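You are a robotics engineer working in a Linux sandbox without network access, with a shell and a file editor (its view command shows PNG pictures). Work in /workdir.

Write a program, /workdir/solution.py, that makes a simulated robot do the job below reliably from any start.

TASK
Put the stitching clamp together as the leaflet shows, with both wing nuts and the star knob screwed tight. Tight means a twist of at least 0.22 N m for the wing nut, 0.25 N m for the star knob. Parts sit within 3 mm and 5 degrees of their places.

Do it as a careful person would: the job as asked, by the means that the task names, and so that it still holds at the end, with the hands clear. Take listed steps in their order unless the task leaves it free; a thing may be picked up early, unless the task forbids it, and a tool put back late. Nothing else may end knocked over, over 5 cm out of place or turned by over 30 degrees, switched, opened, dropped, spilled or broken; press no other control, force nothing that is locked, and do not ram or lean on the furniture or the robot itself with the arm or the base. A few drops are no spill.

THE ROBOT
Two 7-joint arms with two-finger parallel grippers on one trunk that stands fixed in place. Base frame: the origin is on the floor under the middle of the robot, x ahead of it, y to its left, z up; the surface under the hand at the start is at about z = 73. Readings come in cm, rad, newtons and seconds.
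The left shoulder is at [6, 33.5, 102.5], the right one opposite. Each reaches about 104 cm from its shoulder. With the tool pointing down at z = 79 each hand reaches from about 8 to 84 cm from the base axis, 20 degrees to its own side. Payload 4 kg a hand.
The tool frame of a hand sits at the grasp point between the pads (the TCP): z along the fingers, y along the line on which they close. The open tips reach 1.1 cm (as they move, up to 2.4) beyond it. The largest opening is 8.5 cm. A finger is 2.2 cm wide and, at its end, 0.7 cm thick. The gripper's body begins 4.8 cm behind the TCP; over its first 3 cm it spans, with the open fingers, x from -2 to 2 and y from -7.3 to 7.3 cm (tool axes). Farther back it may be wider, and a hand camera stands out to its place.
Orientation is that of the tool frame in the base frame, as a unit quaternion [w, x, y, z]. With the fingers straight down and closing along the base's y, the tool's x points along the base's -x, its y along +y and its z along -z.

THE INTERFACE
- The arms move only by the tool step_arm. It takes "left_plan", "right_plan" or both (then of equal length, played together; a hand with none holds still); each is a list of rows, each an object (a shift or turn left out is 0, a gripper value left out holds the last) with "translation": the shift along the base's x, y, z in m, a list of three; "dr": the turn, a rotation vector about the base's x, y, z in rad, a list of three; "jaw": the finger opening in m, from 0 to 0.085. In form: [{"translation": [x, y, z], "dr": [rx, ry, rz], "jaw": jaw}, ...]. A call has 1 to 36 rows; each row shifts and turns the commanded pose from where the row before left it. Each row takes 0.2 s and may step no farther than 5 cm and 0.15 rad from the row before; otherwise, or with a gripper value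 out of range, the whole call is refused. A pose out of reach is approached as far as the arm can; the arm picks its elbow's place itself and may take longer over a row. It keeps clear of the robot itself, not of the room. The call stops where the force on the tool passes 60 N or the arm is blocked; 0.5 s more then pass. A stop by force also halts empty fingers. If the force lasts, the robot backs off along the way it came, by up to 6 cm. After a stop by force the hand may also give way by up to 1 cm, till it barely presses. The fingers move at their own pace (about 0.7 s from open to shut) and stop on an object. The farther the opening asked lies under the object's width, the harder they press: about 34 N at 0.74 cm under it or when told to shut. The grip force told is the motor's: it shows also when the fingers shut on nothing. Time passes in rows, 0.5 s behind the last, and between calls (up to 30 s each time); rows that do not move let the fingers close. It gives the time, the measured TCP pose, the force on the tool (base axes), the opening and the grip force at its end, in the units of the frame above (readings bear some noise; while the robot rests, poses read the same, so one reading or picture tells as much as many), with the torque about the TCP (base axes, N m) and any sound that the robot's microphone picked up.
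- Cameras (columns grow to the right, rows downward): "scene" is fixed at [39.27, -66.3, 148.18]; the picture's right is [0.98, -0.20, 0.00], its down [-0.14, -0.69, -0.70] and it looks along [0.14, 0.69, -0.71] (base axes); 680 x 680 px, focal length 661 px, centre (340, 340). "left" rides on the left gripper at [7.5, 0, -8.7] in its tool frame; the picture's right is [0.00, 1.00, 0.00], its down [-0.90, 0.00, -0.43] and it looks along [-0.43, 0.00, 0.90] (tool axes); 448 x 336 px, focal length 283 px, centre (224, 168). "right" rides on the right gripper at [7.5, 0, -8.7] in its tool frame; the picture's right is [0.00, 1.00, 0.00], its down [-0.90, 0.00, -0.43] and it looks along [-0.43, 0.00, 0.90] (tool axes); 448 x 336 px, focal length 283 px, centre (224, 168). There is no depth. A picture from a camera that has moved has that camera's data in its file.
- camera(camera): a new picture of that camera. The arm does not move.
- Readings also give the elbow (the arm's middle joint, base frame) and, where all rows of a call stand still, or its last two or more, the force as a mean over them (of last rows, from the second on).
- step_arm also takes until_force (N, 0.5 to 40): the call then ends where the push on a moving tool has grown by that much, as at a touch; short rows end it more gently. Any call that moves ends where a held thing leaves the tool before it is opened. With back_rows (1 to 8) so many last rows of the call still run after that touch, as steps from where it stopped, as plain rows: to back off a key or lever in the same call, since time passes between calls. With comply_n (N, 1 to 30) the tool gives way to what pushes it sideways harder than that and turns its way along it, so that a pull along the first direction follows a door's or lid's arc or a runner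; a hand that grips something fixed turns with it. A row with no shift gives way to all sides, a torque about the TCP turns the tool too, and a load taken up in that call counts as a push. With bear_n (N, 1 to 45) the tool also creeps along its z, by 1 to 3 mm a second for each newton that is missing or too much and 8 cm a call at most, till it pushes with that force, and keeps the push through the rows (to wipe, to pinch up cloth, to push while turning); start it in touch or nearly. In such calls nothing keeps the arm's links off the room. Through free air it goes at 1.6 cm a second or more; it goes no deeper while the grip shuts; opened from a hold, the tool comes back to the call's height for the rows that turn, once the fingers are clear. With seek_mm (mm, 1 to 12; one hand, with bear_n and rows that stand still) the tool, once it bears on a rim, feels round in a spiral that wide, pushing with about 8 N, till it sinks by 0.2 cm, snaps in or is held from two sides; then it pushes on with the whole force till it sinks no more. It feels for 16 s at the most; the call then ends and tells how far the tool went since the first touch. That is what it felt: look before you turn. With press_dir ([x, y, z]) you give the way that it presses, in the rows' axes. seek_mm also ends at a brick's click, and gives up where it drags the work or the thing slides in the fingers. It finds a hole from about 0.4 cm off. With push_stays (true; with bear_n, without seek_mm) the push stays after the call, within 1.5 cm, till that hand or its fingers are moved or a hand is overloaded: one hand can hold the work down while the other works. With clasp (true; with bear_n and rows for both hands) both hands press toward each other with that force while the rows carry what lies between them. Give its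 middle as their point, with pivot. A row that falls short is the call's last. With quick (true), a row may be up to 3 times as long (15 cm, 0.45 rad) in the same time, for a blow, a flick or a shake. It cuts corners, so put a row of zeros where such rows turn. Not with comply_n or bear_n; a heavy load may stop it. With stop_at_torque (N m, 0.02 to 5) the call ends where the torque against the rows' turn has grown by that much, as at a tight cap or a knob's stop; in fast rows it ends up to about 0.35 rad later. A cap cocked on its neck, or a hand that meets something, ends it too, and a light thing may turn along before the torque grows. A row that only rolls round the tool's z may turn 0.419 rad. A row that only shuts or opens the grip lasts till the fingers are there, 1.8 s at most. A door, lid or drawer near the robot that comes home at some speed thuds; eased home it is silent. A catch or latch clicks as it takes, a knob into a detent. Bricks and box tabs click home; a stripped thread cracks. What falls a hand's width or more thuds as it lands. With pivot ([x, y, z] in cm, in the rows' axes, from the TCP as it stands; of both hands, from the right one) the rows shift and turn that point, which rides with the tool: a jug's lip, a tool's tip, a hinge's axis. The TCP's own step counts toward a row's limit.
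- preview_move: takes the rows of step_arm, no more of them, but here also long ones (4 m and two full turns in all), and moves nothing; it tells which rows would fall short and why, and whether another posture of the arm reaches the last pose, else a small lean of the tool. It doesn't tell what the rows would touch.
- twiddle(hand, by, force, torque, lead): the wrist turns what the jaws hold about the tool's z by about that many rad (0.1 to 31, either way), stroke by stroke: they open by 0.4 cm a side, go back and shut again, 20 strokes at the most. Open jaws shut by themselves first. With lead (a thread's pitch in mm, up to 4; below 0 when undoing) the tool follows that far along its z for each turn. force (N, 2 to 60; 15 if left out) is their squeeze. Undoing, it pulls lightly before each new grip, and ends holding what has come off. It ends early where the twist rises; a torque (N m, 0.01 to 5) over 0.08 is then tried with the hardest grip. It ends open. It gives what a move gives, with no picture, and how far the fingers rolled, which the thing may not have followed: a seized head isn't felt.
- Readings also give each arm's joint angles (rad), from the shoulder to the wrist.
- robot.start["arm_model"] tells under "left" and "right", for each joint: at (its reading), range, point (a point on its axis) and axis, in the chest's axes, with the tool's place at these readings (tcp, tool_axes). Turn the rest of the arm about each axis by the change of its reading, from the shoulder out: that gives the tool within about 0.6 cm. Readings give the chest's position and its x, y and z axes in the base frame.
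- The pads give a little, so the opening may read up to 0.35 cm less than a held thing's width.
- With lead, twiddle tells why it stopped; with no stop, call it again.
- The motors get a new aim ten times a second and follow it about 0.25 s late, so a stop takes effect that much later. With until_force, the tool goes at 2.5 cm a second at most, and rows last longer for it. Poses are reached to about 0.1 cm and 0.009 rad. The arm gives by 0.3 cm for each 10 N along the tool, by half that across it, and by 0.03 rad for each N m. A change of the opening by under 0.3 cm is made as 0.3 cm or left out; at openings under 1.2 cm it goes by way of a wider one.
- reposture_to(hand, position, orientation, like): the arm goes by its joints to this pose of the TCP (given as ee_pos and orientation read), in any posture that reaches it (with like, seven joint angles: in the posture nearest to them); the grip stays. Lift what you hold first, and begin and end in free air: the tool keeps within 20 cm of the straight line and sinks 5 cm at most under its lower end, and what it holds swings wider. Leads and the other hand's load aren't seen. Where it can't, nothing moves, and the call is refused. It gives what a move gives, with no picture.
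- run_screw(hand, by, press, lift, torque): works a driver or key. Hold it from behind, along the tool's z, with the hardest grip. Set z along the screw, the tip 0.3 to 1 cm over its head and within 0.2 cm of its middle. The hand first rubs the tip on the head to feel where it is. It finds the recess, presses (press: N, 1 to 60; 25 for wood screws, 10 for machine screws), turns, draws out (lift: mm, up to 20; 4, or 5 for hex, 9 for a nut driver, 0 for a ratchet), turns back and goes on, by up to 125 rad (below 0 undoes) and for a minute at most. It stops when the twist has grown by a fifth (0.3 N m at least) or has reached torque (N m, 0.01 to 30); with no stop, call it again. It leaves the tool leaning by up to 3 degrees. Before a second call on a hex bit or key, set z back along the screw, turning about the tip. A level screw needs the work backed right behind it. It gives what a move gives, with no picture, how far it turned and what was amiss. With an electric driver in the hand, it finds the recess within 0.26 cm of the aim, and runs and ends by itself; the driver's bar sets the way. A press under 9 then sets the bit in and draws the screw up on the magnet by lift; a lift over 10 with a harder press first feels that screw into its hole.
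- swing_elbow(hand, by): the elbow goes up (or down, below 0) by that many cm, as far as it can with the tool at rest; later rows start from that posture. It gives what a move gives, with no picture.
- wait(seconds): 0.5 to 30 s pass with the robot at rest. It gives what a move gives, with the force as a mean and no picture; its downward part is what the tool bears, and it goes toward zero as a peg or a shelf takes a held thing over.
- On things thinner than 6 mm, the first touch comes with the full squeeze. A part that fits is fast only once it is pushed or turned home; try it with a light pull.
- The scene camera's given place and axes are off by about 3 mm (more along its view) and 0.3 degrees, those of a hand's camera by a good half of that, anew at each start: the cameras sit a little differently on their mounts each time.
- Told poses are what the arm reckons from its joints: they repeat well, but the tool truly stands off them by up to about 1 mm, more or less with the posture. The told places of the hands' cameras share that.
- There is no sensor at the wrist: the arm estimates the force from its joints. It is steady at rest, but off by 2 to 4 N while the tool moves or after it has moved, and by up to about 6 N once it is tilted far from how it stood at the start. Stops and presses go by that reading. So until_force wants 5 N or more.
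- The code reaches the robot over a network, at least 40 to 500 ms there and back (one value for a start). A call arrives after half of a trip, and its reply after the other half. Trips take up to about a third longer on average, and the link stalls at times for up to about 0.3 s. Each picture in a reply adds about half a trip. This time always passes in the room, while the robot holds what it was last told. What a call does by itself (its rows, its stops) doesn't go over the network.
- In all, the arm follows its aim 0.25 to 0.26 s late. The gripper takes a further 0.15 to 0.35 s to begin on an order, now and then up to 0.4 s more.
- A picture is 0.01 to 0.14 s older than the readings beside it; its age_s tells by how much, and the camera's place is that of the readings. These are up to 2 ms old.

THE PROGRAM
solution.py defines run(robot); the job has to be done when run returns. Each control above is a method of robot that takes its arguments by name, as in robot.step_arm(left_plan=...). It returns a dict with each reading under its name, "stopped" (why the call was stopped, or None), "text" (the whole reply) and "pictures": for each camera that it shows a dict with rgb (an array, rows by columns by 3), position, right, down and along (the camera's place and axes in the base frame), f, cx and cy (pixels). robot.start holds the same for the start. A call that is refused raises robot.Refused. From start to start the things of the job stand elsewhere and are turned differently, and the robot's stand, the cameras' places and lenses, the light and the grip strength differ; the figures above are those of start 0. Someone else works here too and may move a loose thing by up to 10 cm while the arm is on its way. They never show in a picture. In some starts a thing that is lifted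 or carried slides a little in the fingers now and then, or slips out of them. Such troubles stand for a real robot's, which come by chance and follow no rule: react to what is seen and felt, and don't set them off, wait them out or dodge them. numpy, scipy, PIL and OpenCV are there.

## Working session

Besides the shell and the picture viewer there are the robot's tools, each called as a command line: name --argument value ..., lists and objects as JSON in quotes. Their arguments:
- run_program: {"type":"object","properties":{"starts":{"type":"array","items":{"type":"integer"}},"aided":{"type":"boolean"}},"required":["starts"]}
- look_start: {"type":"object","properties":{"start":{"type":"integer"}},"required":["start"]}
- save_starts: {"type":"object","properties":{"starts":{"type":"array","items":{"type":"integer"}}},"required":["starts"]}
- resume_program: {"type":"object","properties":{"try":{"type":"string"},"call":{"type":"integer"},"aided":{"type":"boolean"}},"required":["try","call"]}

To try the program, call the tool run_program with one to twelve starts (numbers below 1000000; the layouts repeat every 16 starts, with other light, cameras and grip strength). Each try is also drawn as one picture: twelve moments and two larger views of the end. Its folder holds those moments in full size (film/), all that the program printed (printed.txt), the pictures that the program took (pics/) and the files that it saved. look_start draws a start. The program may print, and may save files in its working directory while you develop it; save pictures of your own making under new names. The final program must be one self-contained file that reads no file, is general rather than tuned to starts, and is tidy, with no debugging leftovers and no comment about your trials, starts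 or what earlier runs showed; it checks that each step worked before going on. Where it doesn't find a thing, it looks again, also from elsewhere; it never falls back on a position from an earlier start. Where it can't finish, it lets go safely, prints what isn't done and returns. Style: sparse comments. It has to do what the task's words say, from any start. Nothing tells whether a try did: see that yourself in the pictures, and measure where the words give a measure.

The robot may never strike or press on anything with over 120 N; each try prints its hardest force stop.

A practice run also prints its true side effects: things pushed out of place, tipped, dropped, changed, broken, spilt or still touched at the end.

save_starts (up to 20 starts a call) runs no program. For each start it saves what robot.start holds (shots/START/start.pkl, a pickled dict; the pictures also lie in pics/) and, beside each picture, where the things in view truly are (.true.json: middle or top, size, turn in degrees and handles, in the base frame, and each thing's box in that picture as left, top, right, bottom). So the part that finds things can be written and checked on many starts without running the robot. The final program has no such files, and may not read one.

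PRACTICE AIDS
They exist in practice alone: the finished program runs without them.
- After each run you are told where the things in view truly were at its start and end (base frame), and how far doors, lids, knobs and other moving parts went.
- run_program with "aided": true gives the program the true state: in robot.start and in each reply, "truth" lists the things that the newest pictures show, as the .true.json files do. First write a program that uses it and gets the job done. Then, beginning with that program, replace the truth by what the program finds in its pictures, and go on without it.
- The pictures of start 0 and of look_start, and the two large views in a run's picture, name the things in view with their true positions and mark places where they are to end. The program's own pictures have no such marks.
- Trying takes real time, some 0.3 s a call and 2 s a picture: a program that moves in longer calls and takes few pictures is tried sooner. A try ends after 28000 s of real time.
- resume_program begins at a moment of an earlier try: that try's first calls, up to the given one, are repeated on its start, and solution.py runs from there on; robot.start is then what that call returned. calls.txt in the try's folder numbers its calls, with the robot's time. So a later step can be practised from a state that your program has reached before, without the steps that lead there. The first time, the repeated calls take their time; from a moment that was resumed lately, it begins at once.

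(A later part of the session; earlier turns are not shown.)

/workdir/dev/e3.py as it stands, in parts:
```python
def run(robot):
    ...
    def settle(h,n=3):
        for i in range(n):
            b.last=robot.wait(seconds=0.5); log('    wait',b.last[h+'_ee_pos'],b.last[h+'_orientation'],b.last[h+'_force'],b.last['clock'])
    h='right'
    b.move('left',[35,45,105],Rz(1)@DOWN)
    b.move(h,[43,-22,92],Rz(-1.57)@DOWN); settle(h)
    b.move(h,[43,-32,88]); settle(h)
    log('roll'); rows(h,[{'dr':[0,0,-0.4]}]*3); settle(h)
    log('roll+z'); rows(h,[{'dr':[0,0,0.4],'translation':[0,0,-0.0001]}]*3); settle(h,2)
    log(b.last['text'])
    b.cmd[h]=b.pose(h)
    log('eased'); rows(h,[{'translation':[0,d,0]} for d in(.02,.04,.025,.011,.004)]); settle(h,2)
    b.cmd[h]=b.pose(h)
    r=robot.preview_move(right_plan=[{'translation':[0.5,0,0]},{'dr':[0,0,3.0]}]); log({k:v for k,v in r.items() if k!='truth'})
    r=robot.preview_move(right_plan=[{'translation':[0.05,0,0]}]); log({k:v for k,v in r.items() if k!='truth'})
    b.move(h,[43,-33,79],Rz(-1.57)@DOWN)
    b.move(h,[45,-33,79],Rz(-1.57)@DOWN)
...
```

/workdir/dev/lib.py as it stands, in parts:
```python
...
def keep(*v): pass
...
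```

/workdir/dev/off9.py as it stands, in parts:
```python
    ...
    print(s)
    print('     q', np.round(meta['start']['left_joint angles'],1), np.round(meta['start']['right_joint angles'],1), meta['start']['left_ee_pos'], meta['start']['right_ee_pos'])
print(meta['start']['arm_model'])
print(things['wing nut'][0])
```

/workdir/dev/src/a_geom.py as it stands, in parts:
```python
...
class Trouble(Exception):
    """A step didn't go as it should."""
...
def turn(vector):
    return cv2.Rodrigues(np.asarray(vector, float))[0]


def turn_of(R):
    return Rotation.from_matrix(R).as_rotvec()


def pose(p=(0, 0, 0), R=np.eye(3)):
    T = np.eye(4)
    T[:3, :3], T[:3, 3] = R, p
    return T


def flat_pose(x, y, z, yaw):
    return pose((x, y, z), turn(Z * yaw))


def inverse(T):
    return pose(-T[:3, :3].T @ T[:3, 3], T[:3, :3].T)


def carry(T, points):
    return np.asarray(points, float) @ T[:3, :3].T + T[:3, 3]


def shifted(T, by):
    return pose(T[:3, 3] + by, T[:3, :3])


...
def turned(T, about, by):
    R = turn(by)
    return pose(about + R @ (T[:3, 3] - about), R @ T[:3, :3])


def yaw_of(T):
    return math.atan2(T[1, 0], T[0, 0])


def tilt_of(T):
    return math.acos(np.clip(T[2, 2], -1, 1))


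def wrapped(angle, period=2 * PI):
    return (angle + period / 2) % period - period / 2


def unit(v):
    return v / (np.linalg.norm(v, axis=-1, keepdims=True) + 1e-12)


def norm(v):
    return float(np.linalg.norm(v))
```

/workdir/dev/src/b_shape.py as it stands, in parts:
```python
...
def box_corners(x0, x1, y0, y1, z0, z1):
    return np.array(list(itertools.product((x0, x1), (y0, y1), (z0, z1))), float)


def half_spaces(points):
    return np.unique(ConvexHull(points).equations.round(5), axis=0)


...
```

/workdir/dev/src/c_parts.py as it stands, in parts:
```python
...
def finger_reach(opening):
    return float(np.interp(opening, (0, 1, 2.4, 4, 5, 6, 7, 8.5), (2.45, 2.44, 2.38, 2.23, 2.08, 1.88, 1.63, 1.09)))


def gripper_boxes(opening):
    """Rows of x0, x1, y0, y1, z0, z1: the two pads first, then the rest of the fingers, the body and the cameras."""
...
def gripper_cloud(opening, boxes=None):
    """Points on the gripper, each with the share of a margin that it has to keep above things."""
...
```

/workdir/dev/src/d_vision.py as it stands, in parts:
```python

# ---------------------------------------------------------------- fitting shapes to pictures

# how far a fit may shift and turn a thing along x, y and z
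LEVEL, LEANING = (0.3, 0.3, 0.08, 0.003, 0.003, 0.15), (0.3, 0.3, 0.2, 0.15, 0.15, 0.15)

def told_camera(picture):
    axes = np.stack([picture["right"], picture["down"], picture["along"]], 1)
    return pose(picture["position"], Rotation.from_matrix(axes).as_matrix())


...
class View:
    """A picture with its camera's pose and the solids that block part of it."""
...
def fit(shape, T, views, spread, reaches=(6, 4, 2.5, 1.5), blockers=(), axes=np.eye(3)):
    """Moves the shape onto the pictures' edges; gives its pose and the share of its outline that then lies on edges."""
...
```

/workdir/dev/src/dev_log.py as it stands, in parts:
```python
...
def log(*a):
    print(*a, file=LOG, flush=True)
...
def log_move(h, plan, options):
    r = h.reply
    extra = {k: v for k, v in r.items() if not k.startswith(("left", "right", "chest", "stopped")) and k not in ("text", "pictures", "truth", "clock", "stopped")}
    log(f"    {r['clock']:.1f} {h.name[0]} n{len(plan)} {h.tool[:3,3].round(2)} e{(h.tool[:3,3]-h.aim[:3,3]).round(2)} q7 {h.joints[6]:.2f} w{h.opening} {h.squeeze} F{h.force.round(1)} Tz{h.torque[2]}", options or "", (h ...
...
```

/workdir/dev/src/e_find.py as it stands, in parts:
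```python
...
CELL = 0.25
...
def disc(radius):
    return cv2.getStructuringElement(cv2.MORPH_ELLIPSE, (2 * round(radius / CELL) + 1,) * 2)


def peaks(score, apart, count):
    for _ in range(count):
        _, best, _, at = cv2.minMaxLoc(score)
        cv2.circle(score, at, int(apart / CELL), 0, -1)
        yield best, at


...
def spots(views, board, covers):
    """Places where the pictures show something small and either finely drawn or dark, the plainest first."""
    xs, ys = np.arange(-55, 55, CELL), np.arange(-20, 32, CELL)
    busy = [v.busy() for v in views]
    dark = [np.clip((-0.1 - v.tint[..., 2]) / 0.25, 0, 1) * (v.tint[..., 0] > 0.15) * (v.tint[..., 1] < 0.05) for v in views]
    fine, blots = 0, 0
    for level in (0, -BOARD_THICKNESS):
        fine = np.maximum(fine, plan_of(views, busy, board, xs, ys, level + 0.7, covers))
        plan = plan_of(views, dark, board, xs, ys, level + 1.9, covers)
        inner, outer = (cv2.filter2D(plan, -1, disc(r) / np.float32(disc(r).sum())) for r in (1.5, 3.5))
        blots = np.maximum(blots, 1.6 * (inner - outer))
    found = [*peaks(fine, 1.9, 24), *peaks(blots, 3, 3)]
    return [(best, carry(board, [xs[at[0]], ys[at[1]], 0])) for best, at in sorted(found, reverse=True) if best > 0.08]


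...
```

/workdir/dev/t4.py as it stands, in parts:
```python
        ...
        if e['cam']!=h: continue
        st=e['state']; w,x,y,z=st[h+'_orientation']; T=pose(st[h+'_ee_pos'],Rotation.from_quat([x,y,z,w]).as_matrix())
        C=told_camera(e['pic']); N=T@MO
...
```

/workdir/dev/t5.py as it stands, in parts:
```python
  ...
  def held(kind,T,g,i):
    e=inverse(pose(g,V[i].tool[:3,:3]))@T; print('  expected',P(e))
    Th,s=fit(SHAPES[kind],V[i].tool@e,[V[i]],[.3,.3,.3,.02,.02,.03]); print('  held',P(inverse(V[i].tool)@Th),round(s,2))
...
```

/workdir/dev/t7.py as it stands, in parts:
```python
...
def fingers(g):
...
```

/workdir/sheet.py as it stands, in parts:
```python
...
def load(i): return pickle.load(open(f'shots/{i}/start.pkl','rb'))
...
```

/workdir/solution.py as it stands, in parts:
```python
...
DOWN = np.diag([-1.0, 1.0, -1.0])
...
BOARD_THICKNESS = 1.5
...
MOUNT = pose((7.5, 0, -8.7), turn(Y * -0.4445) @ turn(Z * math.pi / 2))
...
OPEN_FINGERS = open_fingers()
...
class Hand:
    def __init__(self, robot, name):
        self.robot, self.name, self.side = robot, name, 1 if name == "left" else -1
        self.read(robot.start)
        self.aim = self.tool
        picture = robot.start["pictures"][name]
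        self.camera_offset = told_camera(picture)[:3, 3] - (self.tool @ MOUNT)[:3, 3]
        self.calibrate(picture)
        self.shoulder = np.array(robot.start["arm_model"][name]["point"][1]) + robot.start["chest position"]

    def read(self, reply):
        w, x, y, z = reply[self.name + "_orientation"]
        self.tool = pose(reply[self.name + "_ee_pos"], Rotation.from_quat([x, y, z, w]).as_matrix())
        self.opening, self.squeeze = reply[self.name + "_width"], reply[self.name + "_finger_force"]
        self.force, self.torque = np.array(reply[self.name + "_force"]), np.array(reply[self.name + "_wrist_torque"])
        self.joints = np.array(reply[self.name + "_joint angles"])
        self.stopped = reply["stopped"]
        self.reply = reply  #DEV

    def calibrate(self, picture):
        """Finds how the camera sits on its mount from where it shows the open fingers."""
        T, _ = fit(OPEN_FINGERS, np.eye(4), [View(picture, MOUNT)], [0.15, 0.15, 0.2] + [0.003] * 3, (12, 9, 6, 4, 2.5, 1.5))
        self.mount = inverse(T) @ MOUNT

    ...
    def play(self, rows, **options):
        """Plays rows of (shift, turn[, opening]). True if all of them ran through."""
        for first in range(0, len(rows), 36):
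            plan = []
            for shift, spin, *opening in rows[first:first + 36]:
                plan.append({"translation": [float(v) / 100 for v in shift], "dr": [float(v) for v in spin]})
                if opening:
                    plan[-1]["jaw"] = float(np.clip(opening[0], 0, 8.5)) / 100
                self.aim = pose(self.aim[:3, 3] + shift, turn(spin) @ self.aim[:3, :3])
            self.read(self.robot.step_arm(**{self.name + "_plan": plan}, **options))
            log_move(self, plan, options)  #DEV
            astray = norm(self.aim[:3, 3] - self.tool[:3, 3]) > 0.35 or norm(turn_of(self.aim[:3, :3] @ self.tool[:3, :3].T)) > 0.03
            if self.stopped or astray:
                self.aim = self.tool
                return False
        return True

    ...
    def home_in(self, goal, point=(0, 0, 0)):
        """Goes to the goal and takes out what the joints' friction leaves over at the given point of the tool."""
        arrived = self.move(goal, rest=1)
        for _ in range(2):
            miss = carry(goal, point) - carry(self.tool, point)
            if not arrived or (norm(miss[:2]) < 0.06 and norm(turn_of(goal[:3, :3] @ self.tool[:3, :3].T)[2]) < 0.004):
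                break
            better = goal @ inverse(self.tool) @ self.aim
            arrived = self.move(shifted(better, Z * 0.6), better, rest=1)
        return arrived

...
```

```bash
cd /workdir/dev; python3 - <<'EOF'
p='/workdir/dev/src/d_vision.py'; s=open(p).read()
s=s.replace('(0.3, 0.3, 0.08, 0.003, 0.003, 0.15)','(0.3, 0.3, 0.005, 0.002, 0.002, 0.15)')
open(p,'w').write(s)
p='/workdir/dev/src/e_find.py'; s=open(p).read()
s=s.replace('''    """Places where the pictures show something small and either finely drawn or dark, the plainest first."""''','''    """Places where the pictures show something small and finely drawn, and others with something small and dark."""''')
s=s.replace('''    found = [*peaks(fine, 1.9, 24), *peaks(blots, 3, 3)]
    return [(best, carry(board, [xs[at[0]], ys[at[1]], 0])) for best, at in sorted(found, reverse=True) if best > 0.08]''','''    return [[carry(board, [xs[i], ys[j], 0]) for best, (i, j) in found if best > 0.3]
            for found in (peaks(fine, 1.9, 24), peaks(blots, 3, 4))]''')
open(p,'w').write(s)
EOF
cat > src/f_hand.py <<'EOF'


# ---------------------------------------------------------------- the hands

UPPER_ARM, FOREARM, WRIST = 42.0, 31.5, 30.95
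STILL = (np.zeros(3), np.zeros(3))
Posture = namedtuple("Posture", "lean yaw middle span bend")


def oriented(lean, yaw):
    return turn(lean) @ turn(Z * yaw) @ DOWN


def steps_between(poses):
    return [(b[:3, 3] - a[:3, 3], turn_of(b[:3, :3] @ a[:3, :3].T)) for a, b in zip(poses, poses[1:])]


def plan_from(rows):
    return [{"translation": [float(v) / 100 for v in shift], "dr": [float(v) for v in spin],
             **{"jaw": float(np.clip(cm, 0, WIDEST)) / 100 for cm in opening}} for shift, spin, *opening in rows]


class Hand:
    def __init__(self, robot, name):
        self.robot, self.name, self.side = robot, name, 1 if name == "left" else -1
        self.read(robot.start)
        self.aim, self.parked, self.load, self.idle_torques = self.tool, False, None, []
        picture = robot.start["pictures"][name]
        self.camera_offset = told_camera(picture)[:3, 3] - (self.tool @ MOUNT)[:3, 3]
        self.calibrate(picture)
        self.shoulder = np.array(robot.start["arm_model"][name]["point"][1]) + robot.start["chest position"]

    def read(self, reply):
        w, x, y, z = reply[self.name + "_orientation"]
        self.tool = pose(reply[self.name + "_ee_pos"], Rotation.from_quat([x, y, z, w]).as_matrix())
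        self.opening, self.torque = reply[self.name + "_width"], reply[self.name + "_wrist_torque"][2]
        self.roll, self.stopped = -self.side * reply[self.name + "_joint angles"][6], reply["stopped"]
        self.reply = reply  #DEV

    def calibrate(self, picture):
        """Finds how the camera sits on its mount from where it shows the open fingers."""
        spread = [0.15, 0.15, 0.2] + [0.003] * 3
        self.mount = inverse(fit(OPEN_FINGERS, np.eye(4), [View(picture, MOUNT)], spread, (12, 9, 6, 4, 2.5, 1.5))[0]) @ MOUNT

    def look(self):
        picture = self.robot.camera(camera=self.name)["pictures"][self.name]
        tool = shifted(told_camera(picture), -self.camera_offset) @ inverse(MOUNT)
        boxes = gripper_boxes(self.opening)[:9] + [-0.1, 0.1, -0.05, 0.05, 0, 0.05]
        view = View(picture, tool @ self.mount, [carry(tool, box_corners(*b)) for b in boxes])
        view.tool = tool
        keep(view, self)  #DEV
        return view

    def posture(self, T):
        """The tool's lean and yaw; with the elbow up, the yaw in mid-range of the last joint, the reach and the wrist's bend."""
        axis = T[:3, 2]
        lean = unit(np.array([axis[1], -axis[0], 0])) * math.atan2(norm(axis[:2]), -axis[2])
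        out = T[:3, 3] - WRIST * axis - self.shoulder
        span, along, outward, upright = norm(out), unit(out), unit(out * [1, 1, 0]), turn(-lean)
        share = np.clip((FOREARM ** 2 + span ** 2 - UPPER_ARM ** 2) / (2 * span * FOREARM), -1, 1)
        forearm = share * along - math.sqrt(1 - share ** 2) * unit(Z - along * along[2])
        ahead = upright @ forearm
        ahead += outward * max(0, 0.4 - ahead @ outward)
        middle = math.atan2(ahead[1], ahead[0]) + self.side * PI
        yaw = middle + wrapped(yaw_of(upright @ T[:3, :3] @ DOWN) - middle)
        return Posture(lean, yaw, middle, span, math.acos(np.clip(forearm @ axis, -1, 1)))

    def upright_at(self, point, roll):
        return pose(point, oriented(np.zeros(3), self.posture(pose(point, DOWN)).middle + roll))

    def strain(self, T):
        """A cost that grows toward the ends of the arm's reach."""
        lean, yaw, middle, span, bend = self.posture(T)
        roll = abs(yaw - middle)
        if not 25.3 < span < 72 or roll > 2.65 or bend > 1.9 or norm(lean) > 1.06 or T[0, 3] - WRIST * T[0, 2] < 13:
            return NEVER
        return 0.01 * span + 0.4 * max(span - 68, 28 - span, 0) + 2 * max(roll - 2.1, 0) + 3 * max(bend - 1.65, 0)

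    def path(self, goals, pace=4.5):
        """Poses a row apart along straight lines, keeping the last joint in its range; a long roll comes first."""
        poses, start = [self.aim], self.posture(self.aim)
        yaw0 = start.middle + self.roll + wrapped(start.yaw - start.middle - self.roll)
        for goal in goals:
            end, here = self.posture(goal), poses[-1][:3, 3]
            shift, yaw1 = goal[:3, 3] - here, yaw0 + wrapped(end.yaw - yaw0)
            if abs(yaw1 - end.middle) > 2.75 and (norm(shift[:2]) > 3 or abs(yaw1 - yaw0) > 0.1):
                yaw1 = end.yaw
            if abs(yaw1 - yaw0) > 0.3:
                bound = max(abs(yaw0 - start.middle), abs(yaw1 - end.middle))
                rolled = np.clip(yaw1, start.middle - bound, start.middle + bound)
                yaws = np.linspace(yaw0, rolled, 1 + math.ceil(abs(rolled - yaw0) / 0.41))
                poses, yaw0 = poses + [pose(here, oriented(start.lean, yaw)) for yaw in yaws[1:]], rolled
            count = math.ceil(max(norm(shift) / pace, (norm(end.lean - start.lean) + abs(yaw1 - yaw0)) / 0.13) - 1e-6)
            poses += [pose(here + shift * t, oriented(start.lean + (end.lean - start.lean) * t, yaw0 + (yaw1 - yaw0) * t))
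                      for t in np.linspace(0, 1, count + 1)[1:]]
            start, yaw0 = end, yaw1
        return poses

    def reaches(self, *goals):
        poses = self.path(goals)
        rows = steps_between([*poses[:-1:math.ceil(len(poses) / 35)], poses[-1]]) or [STILL]
        try:
            reply = self.robot.preview_move(**{self.name + "_plan": plan_from(rows)})
        except self.robot.Refused:
            return False
        log("    preview", self.name, reply["text"][:150])  #DEV
        return "fall short" not in reply["text"]

    def play(self, rows, **options):
        """Plays rows of (shift, turn[, opening]). True if all of them ran through."""
        self.parked = False
        for first in range(0, len(rows), 36):
            for shift, spin, *_ in rows[first:first + 36]:
                self.aim = pose(self.aim[:3, 3] + shift, turn(spin) @ self.aim[:3, :3])
            self.read(self.robot.step_arm(**{self.name + "_plan": plan_from(rows[first:first + 36])}, **options))
            log_move(self, rows[first:first + 36], options)  #DEV
            miss = inverse(self.aim) @ self.tool
            cut_short = self.stopped or norm(miss[:3, 3]) > 0.45 or norm(turn_of(miss[:3, :3])) > 0.04
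            if cut_short:
                self.aim = self.tool
            if self.load and (self.opening < self.load.width - 0.5 or "left the tool" in (self.stopped or "")):
                name, self.load = self.load.part.name, None
                raise Trouble(f"the {name} slipped out of the fingers")
            if cut_short:
                return False
        return True

    def move(self, *goals, pace=4.5, opening=None, **options):
        rows = steps_between(self.path(goals, pace)) + [STILL]
        if opening is not None:
            rows[0] = (*rows[0], opening)
        return self.play(rows, **options)

    def go(self, *goals, **how):
        if not self.move(*goals, **how):
            raise Trouble(f"the {self.name} arm didn't get through")

    def shift(self, by, **how):
        return self.move(shifted(self.aim, by), **how)

    def home_in(self, goal, point=(0, 0, 0)):
        """Goes to the goal and takes out what the joints' friction leaves over at the given point of the tool."""
        self.go(goal)
        for _ in range(2):
            miss = carry(goal, point) - carry(self.tool, point)
            if norm(miss[:2]) < 0.06 and abs(turn_of(goal[:3, :3] @ self.tool[:3, :3].T)[2]) < 0.004:
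                break
            better = goal @ inverse(self.tool) @ self.aim
            self.go(shifted(better, Z * 0.6), better)

    def grip(self, opening):
        return self.play([(*STILL, opening), STILL])

    def settle_elbow(self):
        x, y, z, w = (float(v) for v in Rotation.from_matrix(self.aim[:3, :3]).as_quat())
        like = [-0.7, 0.1, 0.0, 2.0, 0.0, 1.1, -self.side * self.roll]
        try:
            self.read(self.robot.reposture_to(hand=self.name, position=self.aim[:3, 3].tolist(), orientation=[w, x, y, z], like=like))
            log_move(self, [], "reposture")  #DEV
            self.aim = self.tool
        except self.robot.Refused:
            pass
EOF
cat > src/g_plan.py <<'EOF'


# ---------------------------------------------------------------- room to move, and ways to grasp

class Relief:
    """The heights of all that stands on the table, widened by each of a few margins."""

    MARGINS, COSTS, ORIGIN = (0.25, 0.5, 1.2, 2.2), (NEVER, 3, 1, 0.3, 0), np.array([0, -90])

    def __init__(self, bodies):
        top = np.full((720, 480), BOARD_TOP - BOARD_THICKNESS, np.float32)
        for corners in bodies:
            (i0, j0), (i1, j1) = self.cells(np.array([corners.min(0), corners.max(0)]))
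            xy = np.dstack(np.meshgrid(np.arange(i0, i1 + 1), np.arange(j0, j1 + 1))) * CELL + self.ORIGIN
            planes = half_spaces(corners)
            up = planes[:, 2] > -1e-4
            z = -(xy @ planes[:, :2].T + planes[:, 3]) / np.where(up, np.maximum(planes[:, 2], 1e-4), planes[:, 2])
            high, low = z[..., up].min(-1), z[..., ~up].max(-1)
            top[j0:j1 + 1, i0:i1 + 1] = np.maximum(top[j0:j1 + 1, i0:i1 + 1], np.where(high >= low, high, 0))
        self.maps = [cv2.dilate(top, disc(margin)) for margin in self.MARGINS]

    def cells(self, points):
        return np.clip(np.rint((points[:, :2] - self.ORIGIN) / CELL).astype(int), 0, (479, 719))

    def gap(self, T, cloud, level=0):
        """How far the cloud stays above things, beyond the margin of that level."""
        points = carry(T, cloud[:, :3])
        i, j = self.cells(points).T
        return float((points[:, 2] - self.maps[level][j, i] - self.MARGINS[level] * cloud[:, 3]).min())

    def tightness(self, T, cloud):
        return self.COSTS[next((level for level in range(4) if self.gap(T, cloud, level) < 0), 4)]


def cloud_of(part, T=np.eye(4)):
    points = carry(T, np.vstack([part.shape.points, part.shape.hull]))
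    return np.column_stack([points, np.ones(len(points))])


Grasp = namedtuple("Grasp", "T grip pitch opening cost")
Load = namedtuple("Load", "part held width")


@dataclass(eq=False)
class Thing:
    part: Part
    T: np.ndarray
    relays: int = 0

    def middle(self):
        return carry(self.T, self.part.shape.middle)


@functools.lru_cache(None)
def grasps_of(part):
    """Poses of the tool in the part's frame, closing level and pitched about the pads' middle."""
    grasps = []
    for grip, pitch, play in itertools.product(part.grips, np.arange(-3, 3.1, 0.25), (2.0, 1.0)):
        c, s = abs(math.cos(pitch)), abs(math.sin(pitch))
        pad_middle = (grip.along, 0, grip.tips + max(c + 0.55 * s, 0.75 * c + 1.1 * s))
        for yaw in np.arange(0, 2 * PI - 0.01, min(part.period, PI) or PI / 6):
            T = pose(pad_middle, turn(Z * (grip.yaw + yaw)) @ turn(Y * pitch) @ DOWN) @ pose(Z * (1 - finger_reach(grip.width)))
            grasps.append(Grasp(T, grip, pitch, round(grip.width + play, 1), grip.cost + 0.8 * (2 - play)))
    return grasps


def settled(grasp):
    """The tool's pose on the part once the fingers have turned it square."""
    return flat_pose(0, 0, 0, -grasp.grip.skew) @ grasp.T


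def levelled(part, T):
    """A round part's pose, turned about its axis so that its y is level."""
    if part.period:
        return T
    return T @ flat_pose(0, 0, 0, math.atan2(T[2, 1], T[2, 0]) if tilt_of(T) > 0.1 else -yaw_of(T))


class Planner:
    """Weighs ways to take up one part and to put it on its seat or down elsewhere."""

    SCREW_START = 4.0

    def __init__(self, hands, part, relief, seat):
        self.hands, self.part, self.relief, self.seat, self.known = hands, part, relief, seat, {}

    def cost_at(self, hand, T, opening):
        key = (hand.name, opening, (T.round(2) + 0.0).tobytes())
        if key not in self.known:
            cost = hand.strain(T)
            self.known[key] = cost if cost == NEVER else cost + self.relief.tightness(T, gripper_cloud(opening))
        return self.known[key]

    def take(self, hand, grasp, T):
        """The cost of taking the part from T, and the grasp, raised off the ground if need be."""
        tool, grip = T @ grasp.T, grasp.grip
        if tool[2, 2] > -0.48 or abs(tool[2, 1]) > 0.5:
            return NEVER, grasp
        lift = max(0, *(0.04 - self.relief.gap(tool, gripper_cloud(opening, 2) * [1, 1, 1, 0])
                        for opening in (grasp.opening, grip.width)))
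        if lift > grip.spare:
            return NEVER, grasp
        tool = shifted(tool, Z * lift)
        cost = self.cost_at(hand, tool, grasp.opening) + 0.3 * self.cost_at(hand, tool @ pose(-6 * Z), grasp.opening)
        return cost + grasp.cost + lift + 2 * abs(tool[2, 1]), grasp._replace(T=inverse(T) @ tool)

    def takes(self, T):
        poses = [T, T @ pose(Z * 2 * self.part.shape.middle[2], turn(Y * PI))][:1 + (not self.part.period and tilt_of(T) > 1.2)]
        found = [(*self.take(hand, grasp, T), hand, T) for T in poses for hand in self.hands for grasp in grasps_of(self.part)]
        return sorted((one for one in found if one[0] < NEVER), key=lambda one: one[0])

    def mount(self, hand, grasp):
        """The cost of seating the part with this grasp, and the best of the seat's equal turns."""
        part, best = self.part, (NEVER, 0)
        if abs(grasp.pitch) > (0 if part.threaded else 1):
            return best
        free = part.threaded or not part.period
        for yaw in np.arange(0, 2 * PI - 0.01, PI / 6 if free else part.period):
            tool = shifted(self.seat @ flat_pose(0, 0, 0, yaw) @ settled(grasp), Z * 0.45)
            others = [turned(tool, self.seat[:3, 3], -Z * a) for a in (1, 2, 3, self.SCREW_START)] if part.threaded else []
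            cost = max(self.cost_at(hand, T, grasp.opening) for T in (tool, shifted(tool, Z * 6), *others))
            cost += 2 * abs(grasp.pitch) + 0.4 * abs(tool[:3, 0] @ self.seat[:3, 1]) * free
            if part.threaded and cost < NEVER:
                posture = hand.posture(tool)
                cost += NEVER if posture.yaw - posture.middle < self.SCREW_START - 2.65 else 0
            best = min(best, (cost, yaw))
        return best

    def direct_ways(self, T):
        """Ways straight to the seat: (cost, hand, the part's pose, grasp, turn of the seat)."""
        if tilt_of(T) > 0.1 and self.part is not SPRING:
            return []
        ways = []
        for cost, grasp, hand, start in self.takes(T):
            more, yaw = self.mount(hand, grasp)
            ways.append((cost + more, hand, start, grasp, yaw))
        return sorted((way for way in ways if way[0] < NEVER), key=lambda way: way[0])

    def set_downs(self, hand, held, opening, places):
        """Ways to stand what a hand holds on the board: (cost, tilt, the part's pose)."""
        hull, ways = self.part.shape.hull, []
        for lean in np.arange(-1, 1.01, 0.25):
            R = turn(Y * lean) @ DOWN @ held[:3, :3]
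            if tilt_of(R) < 0.1:
                R = turn(Z * yaw_of(R))
            foot = -(R @ self.part.shape.middle) * [1, 1, 0] - Z * (hull @ R[2]).min()
            for place, yaw in itertools.product(places, np.arange(12) * PI / 6):
                T = flat_pose(*place, yaw) @ pose(foot, R)
                ways.append((tilt_of(R), T))
        return ways
EOF
```

```text
(no output)
```

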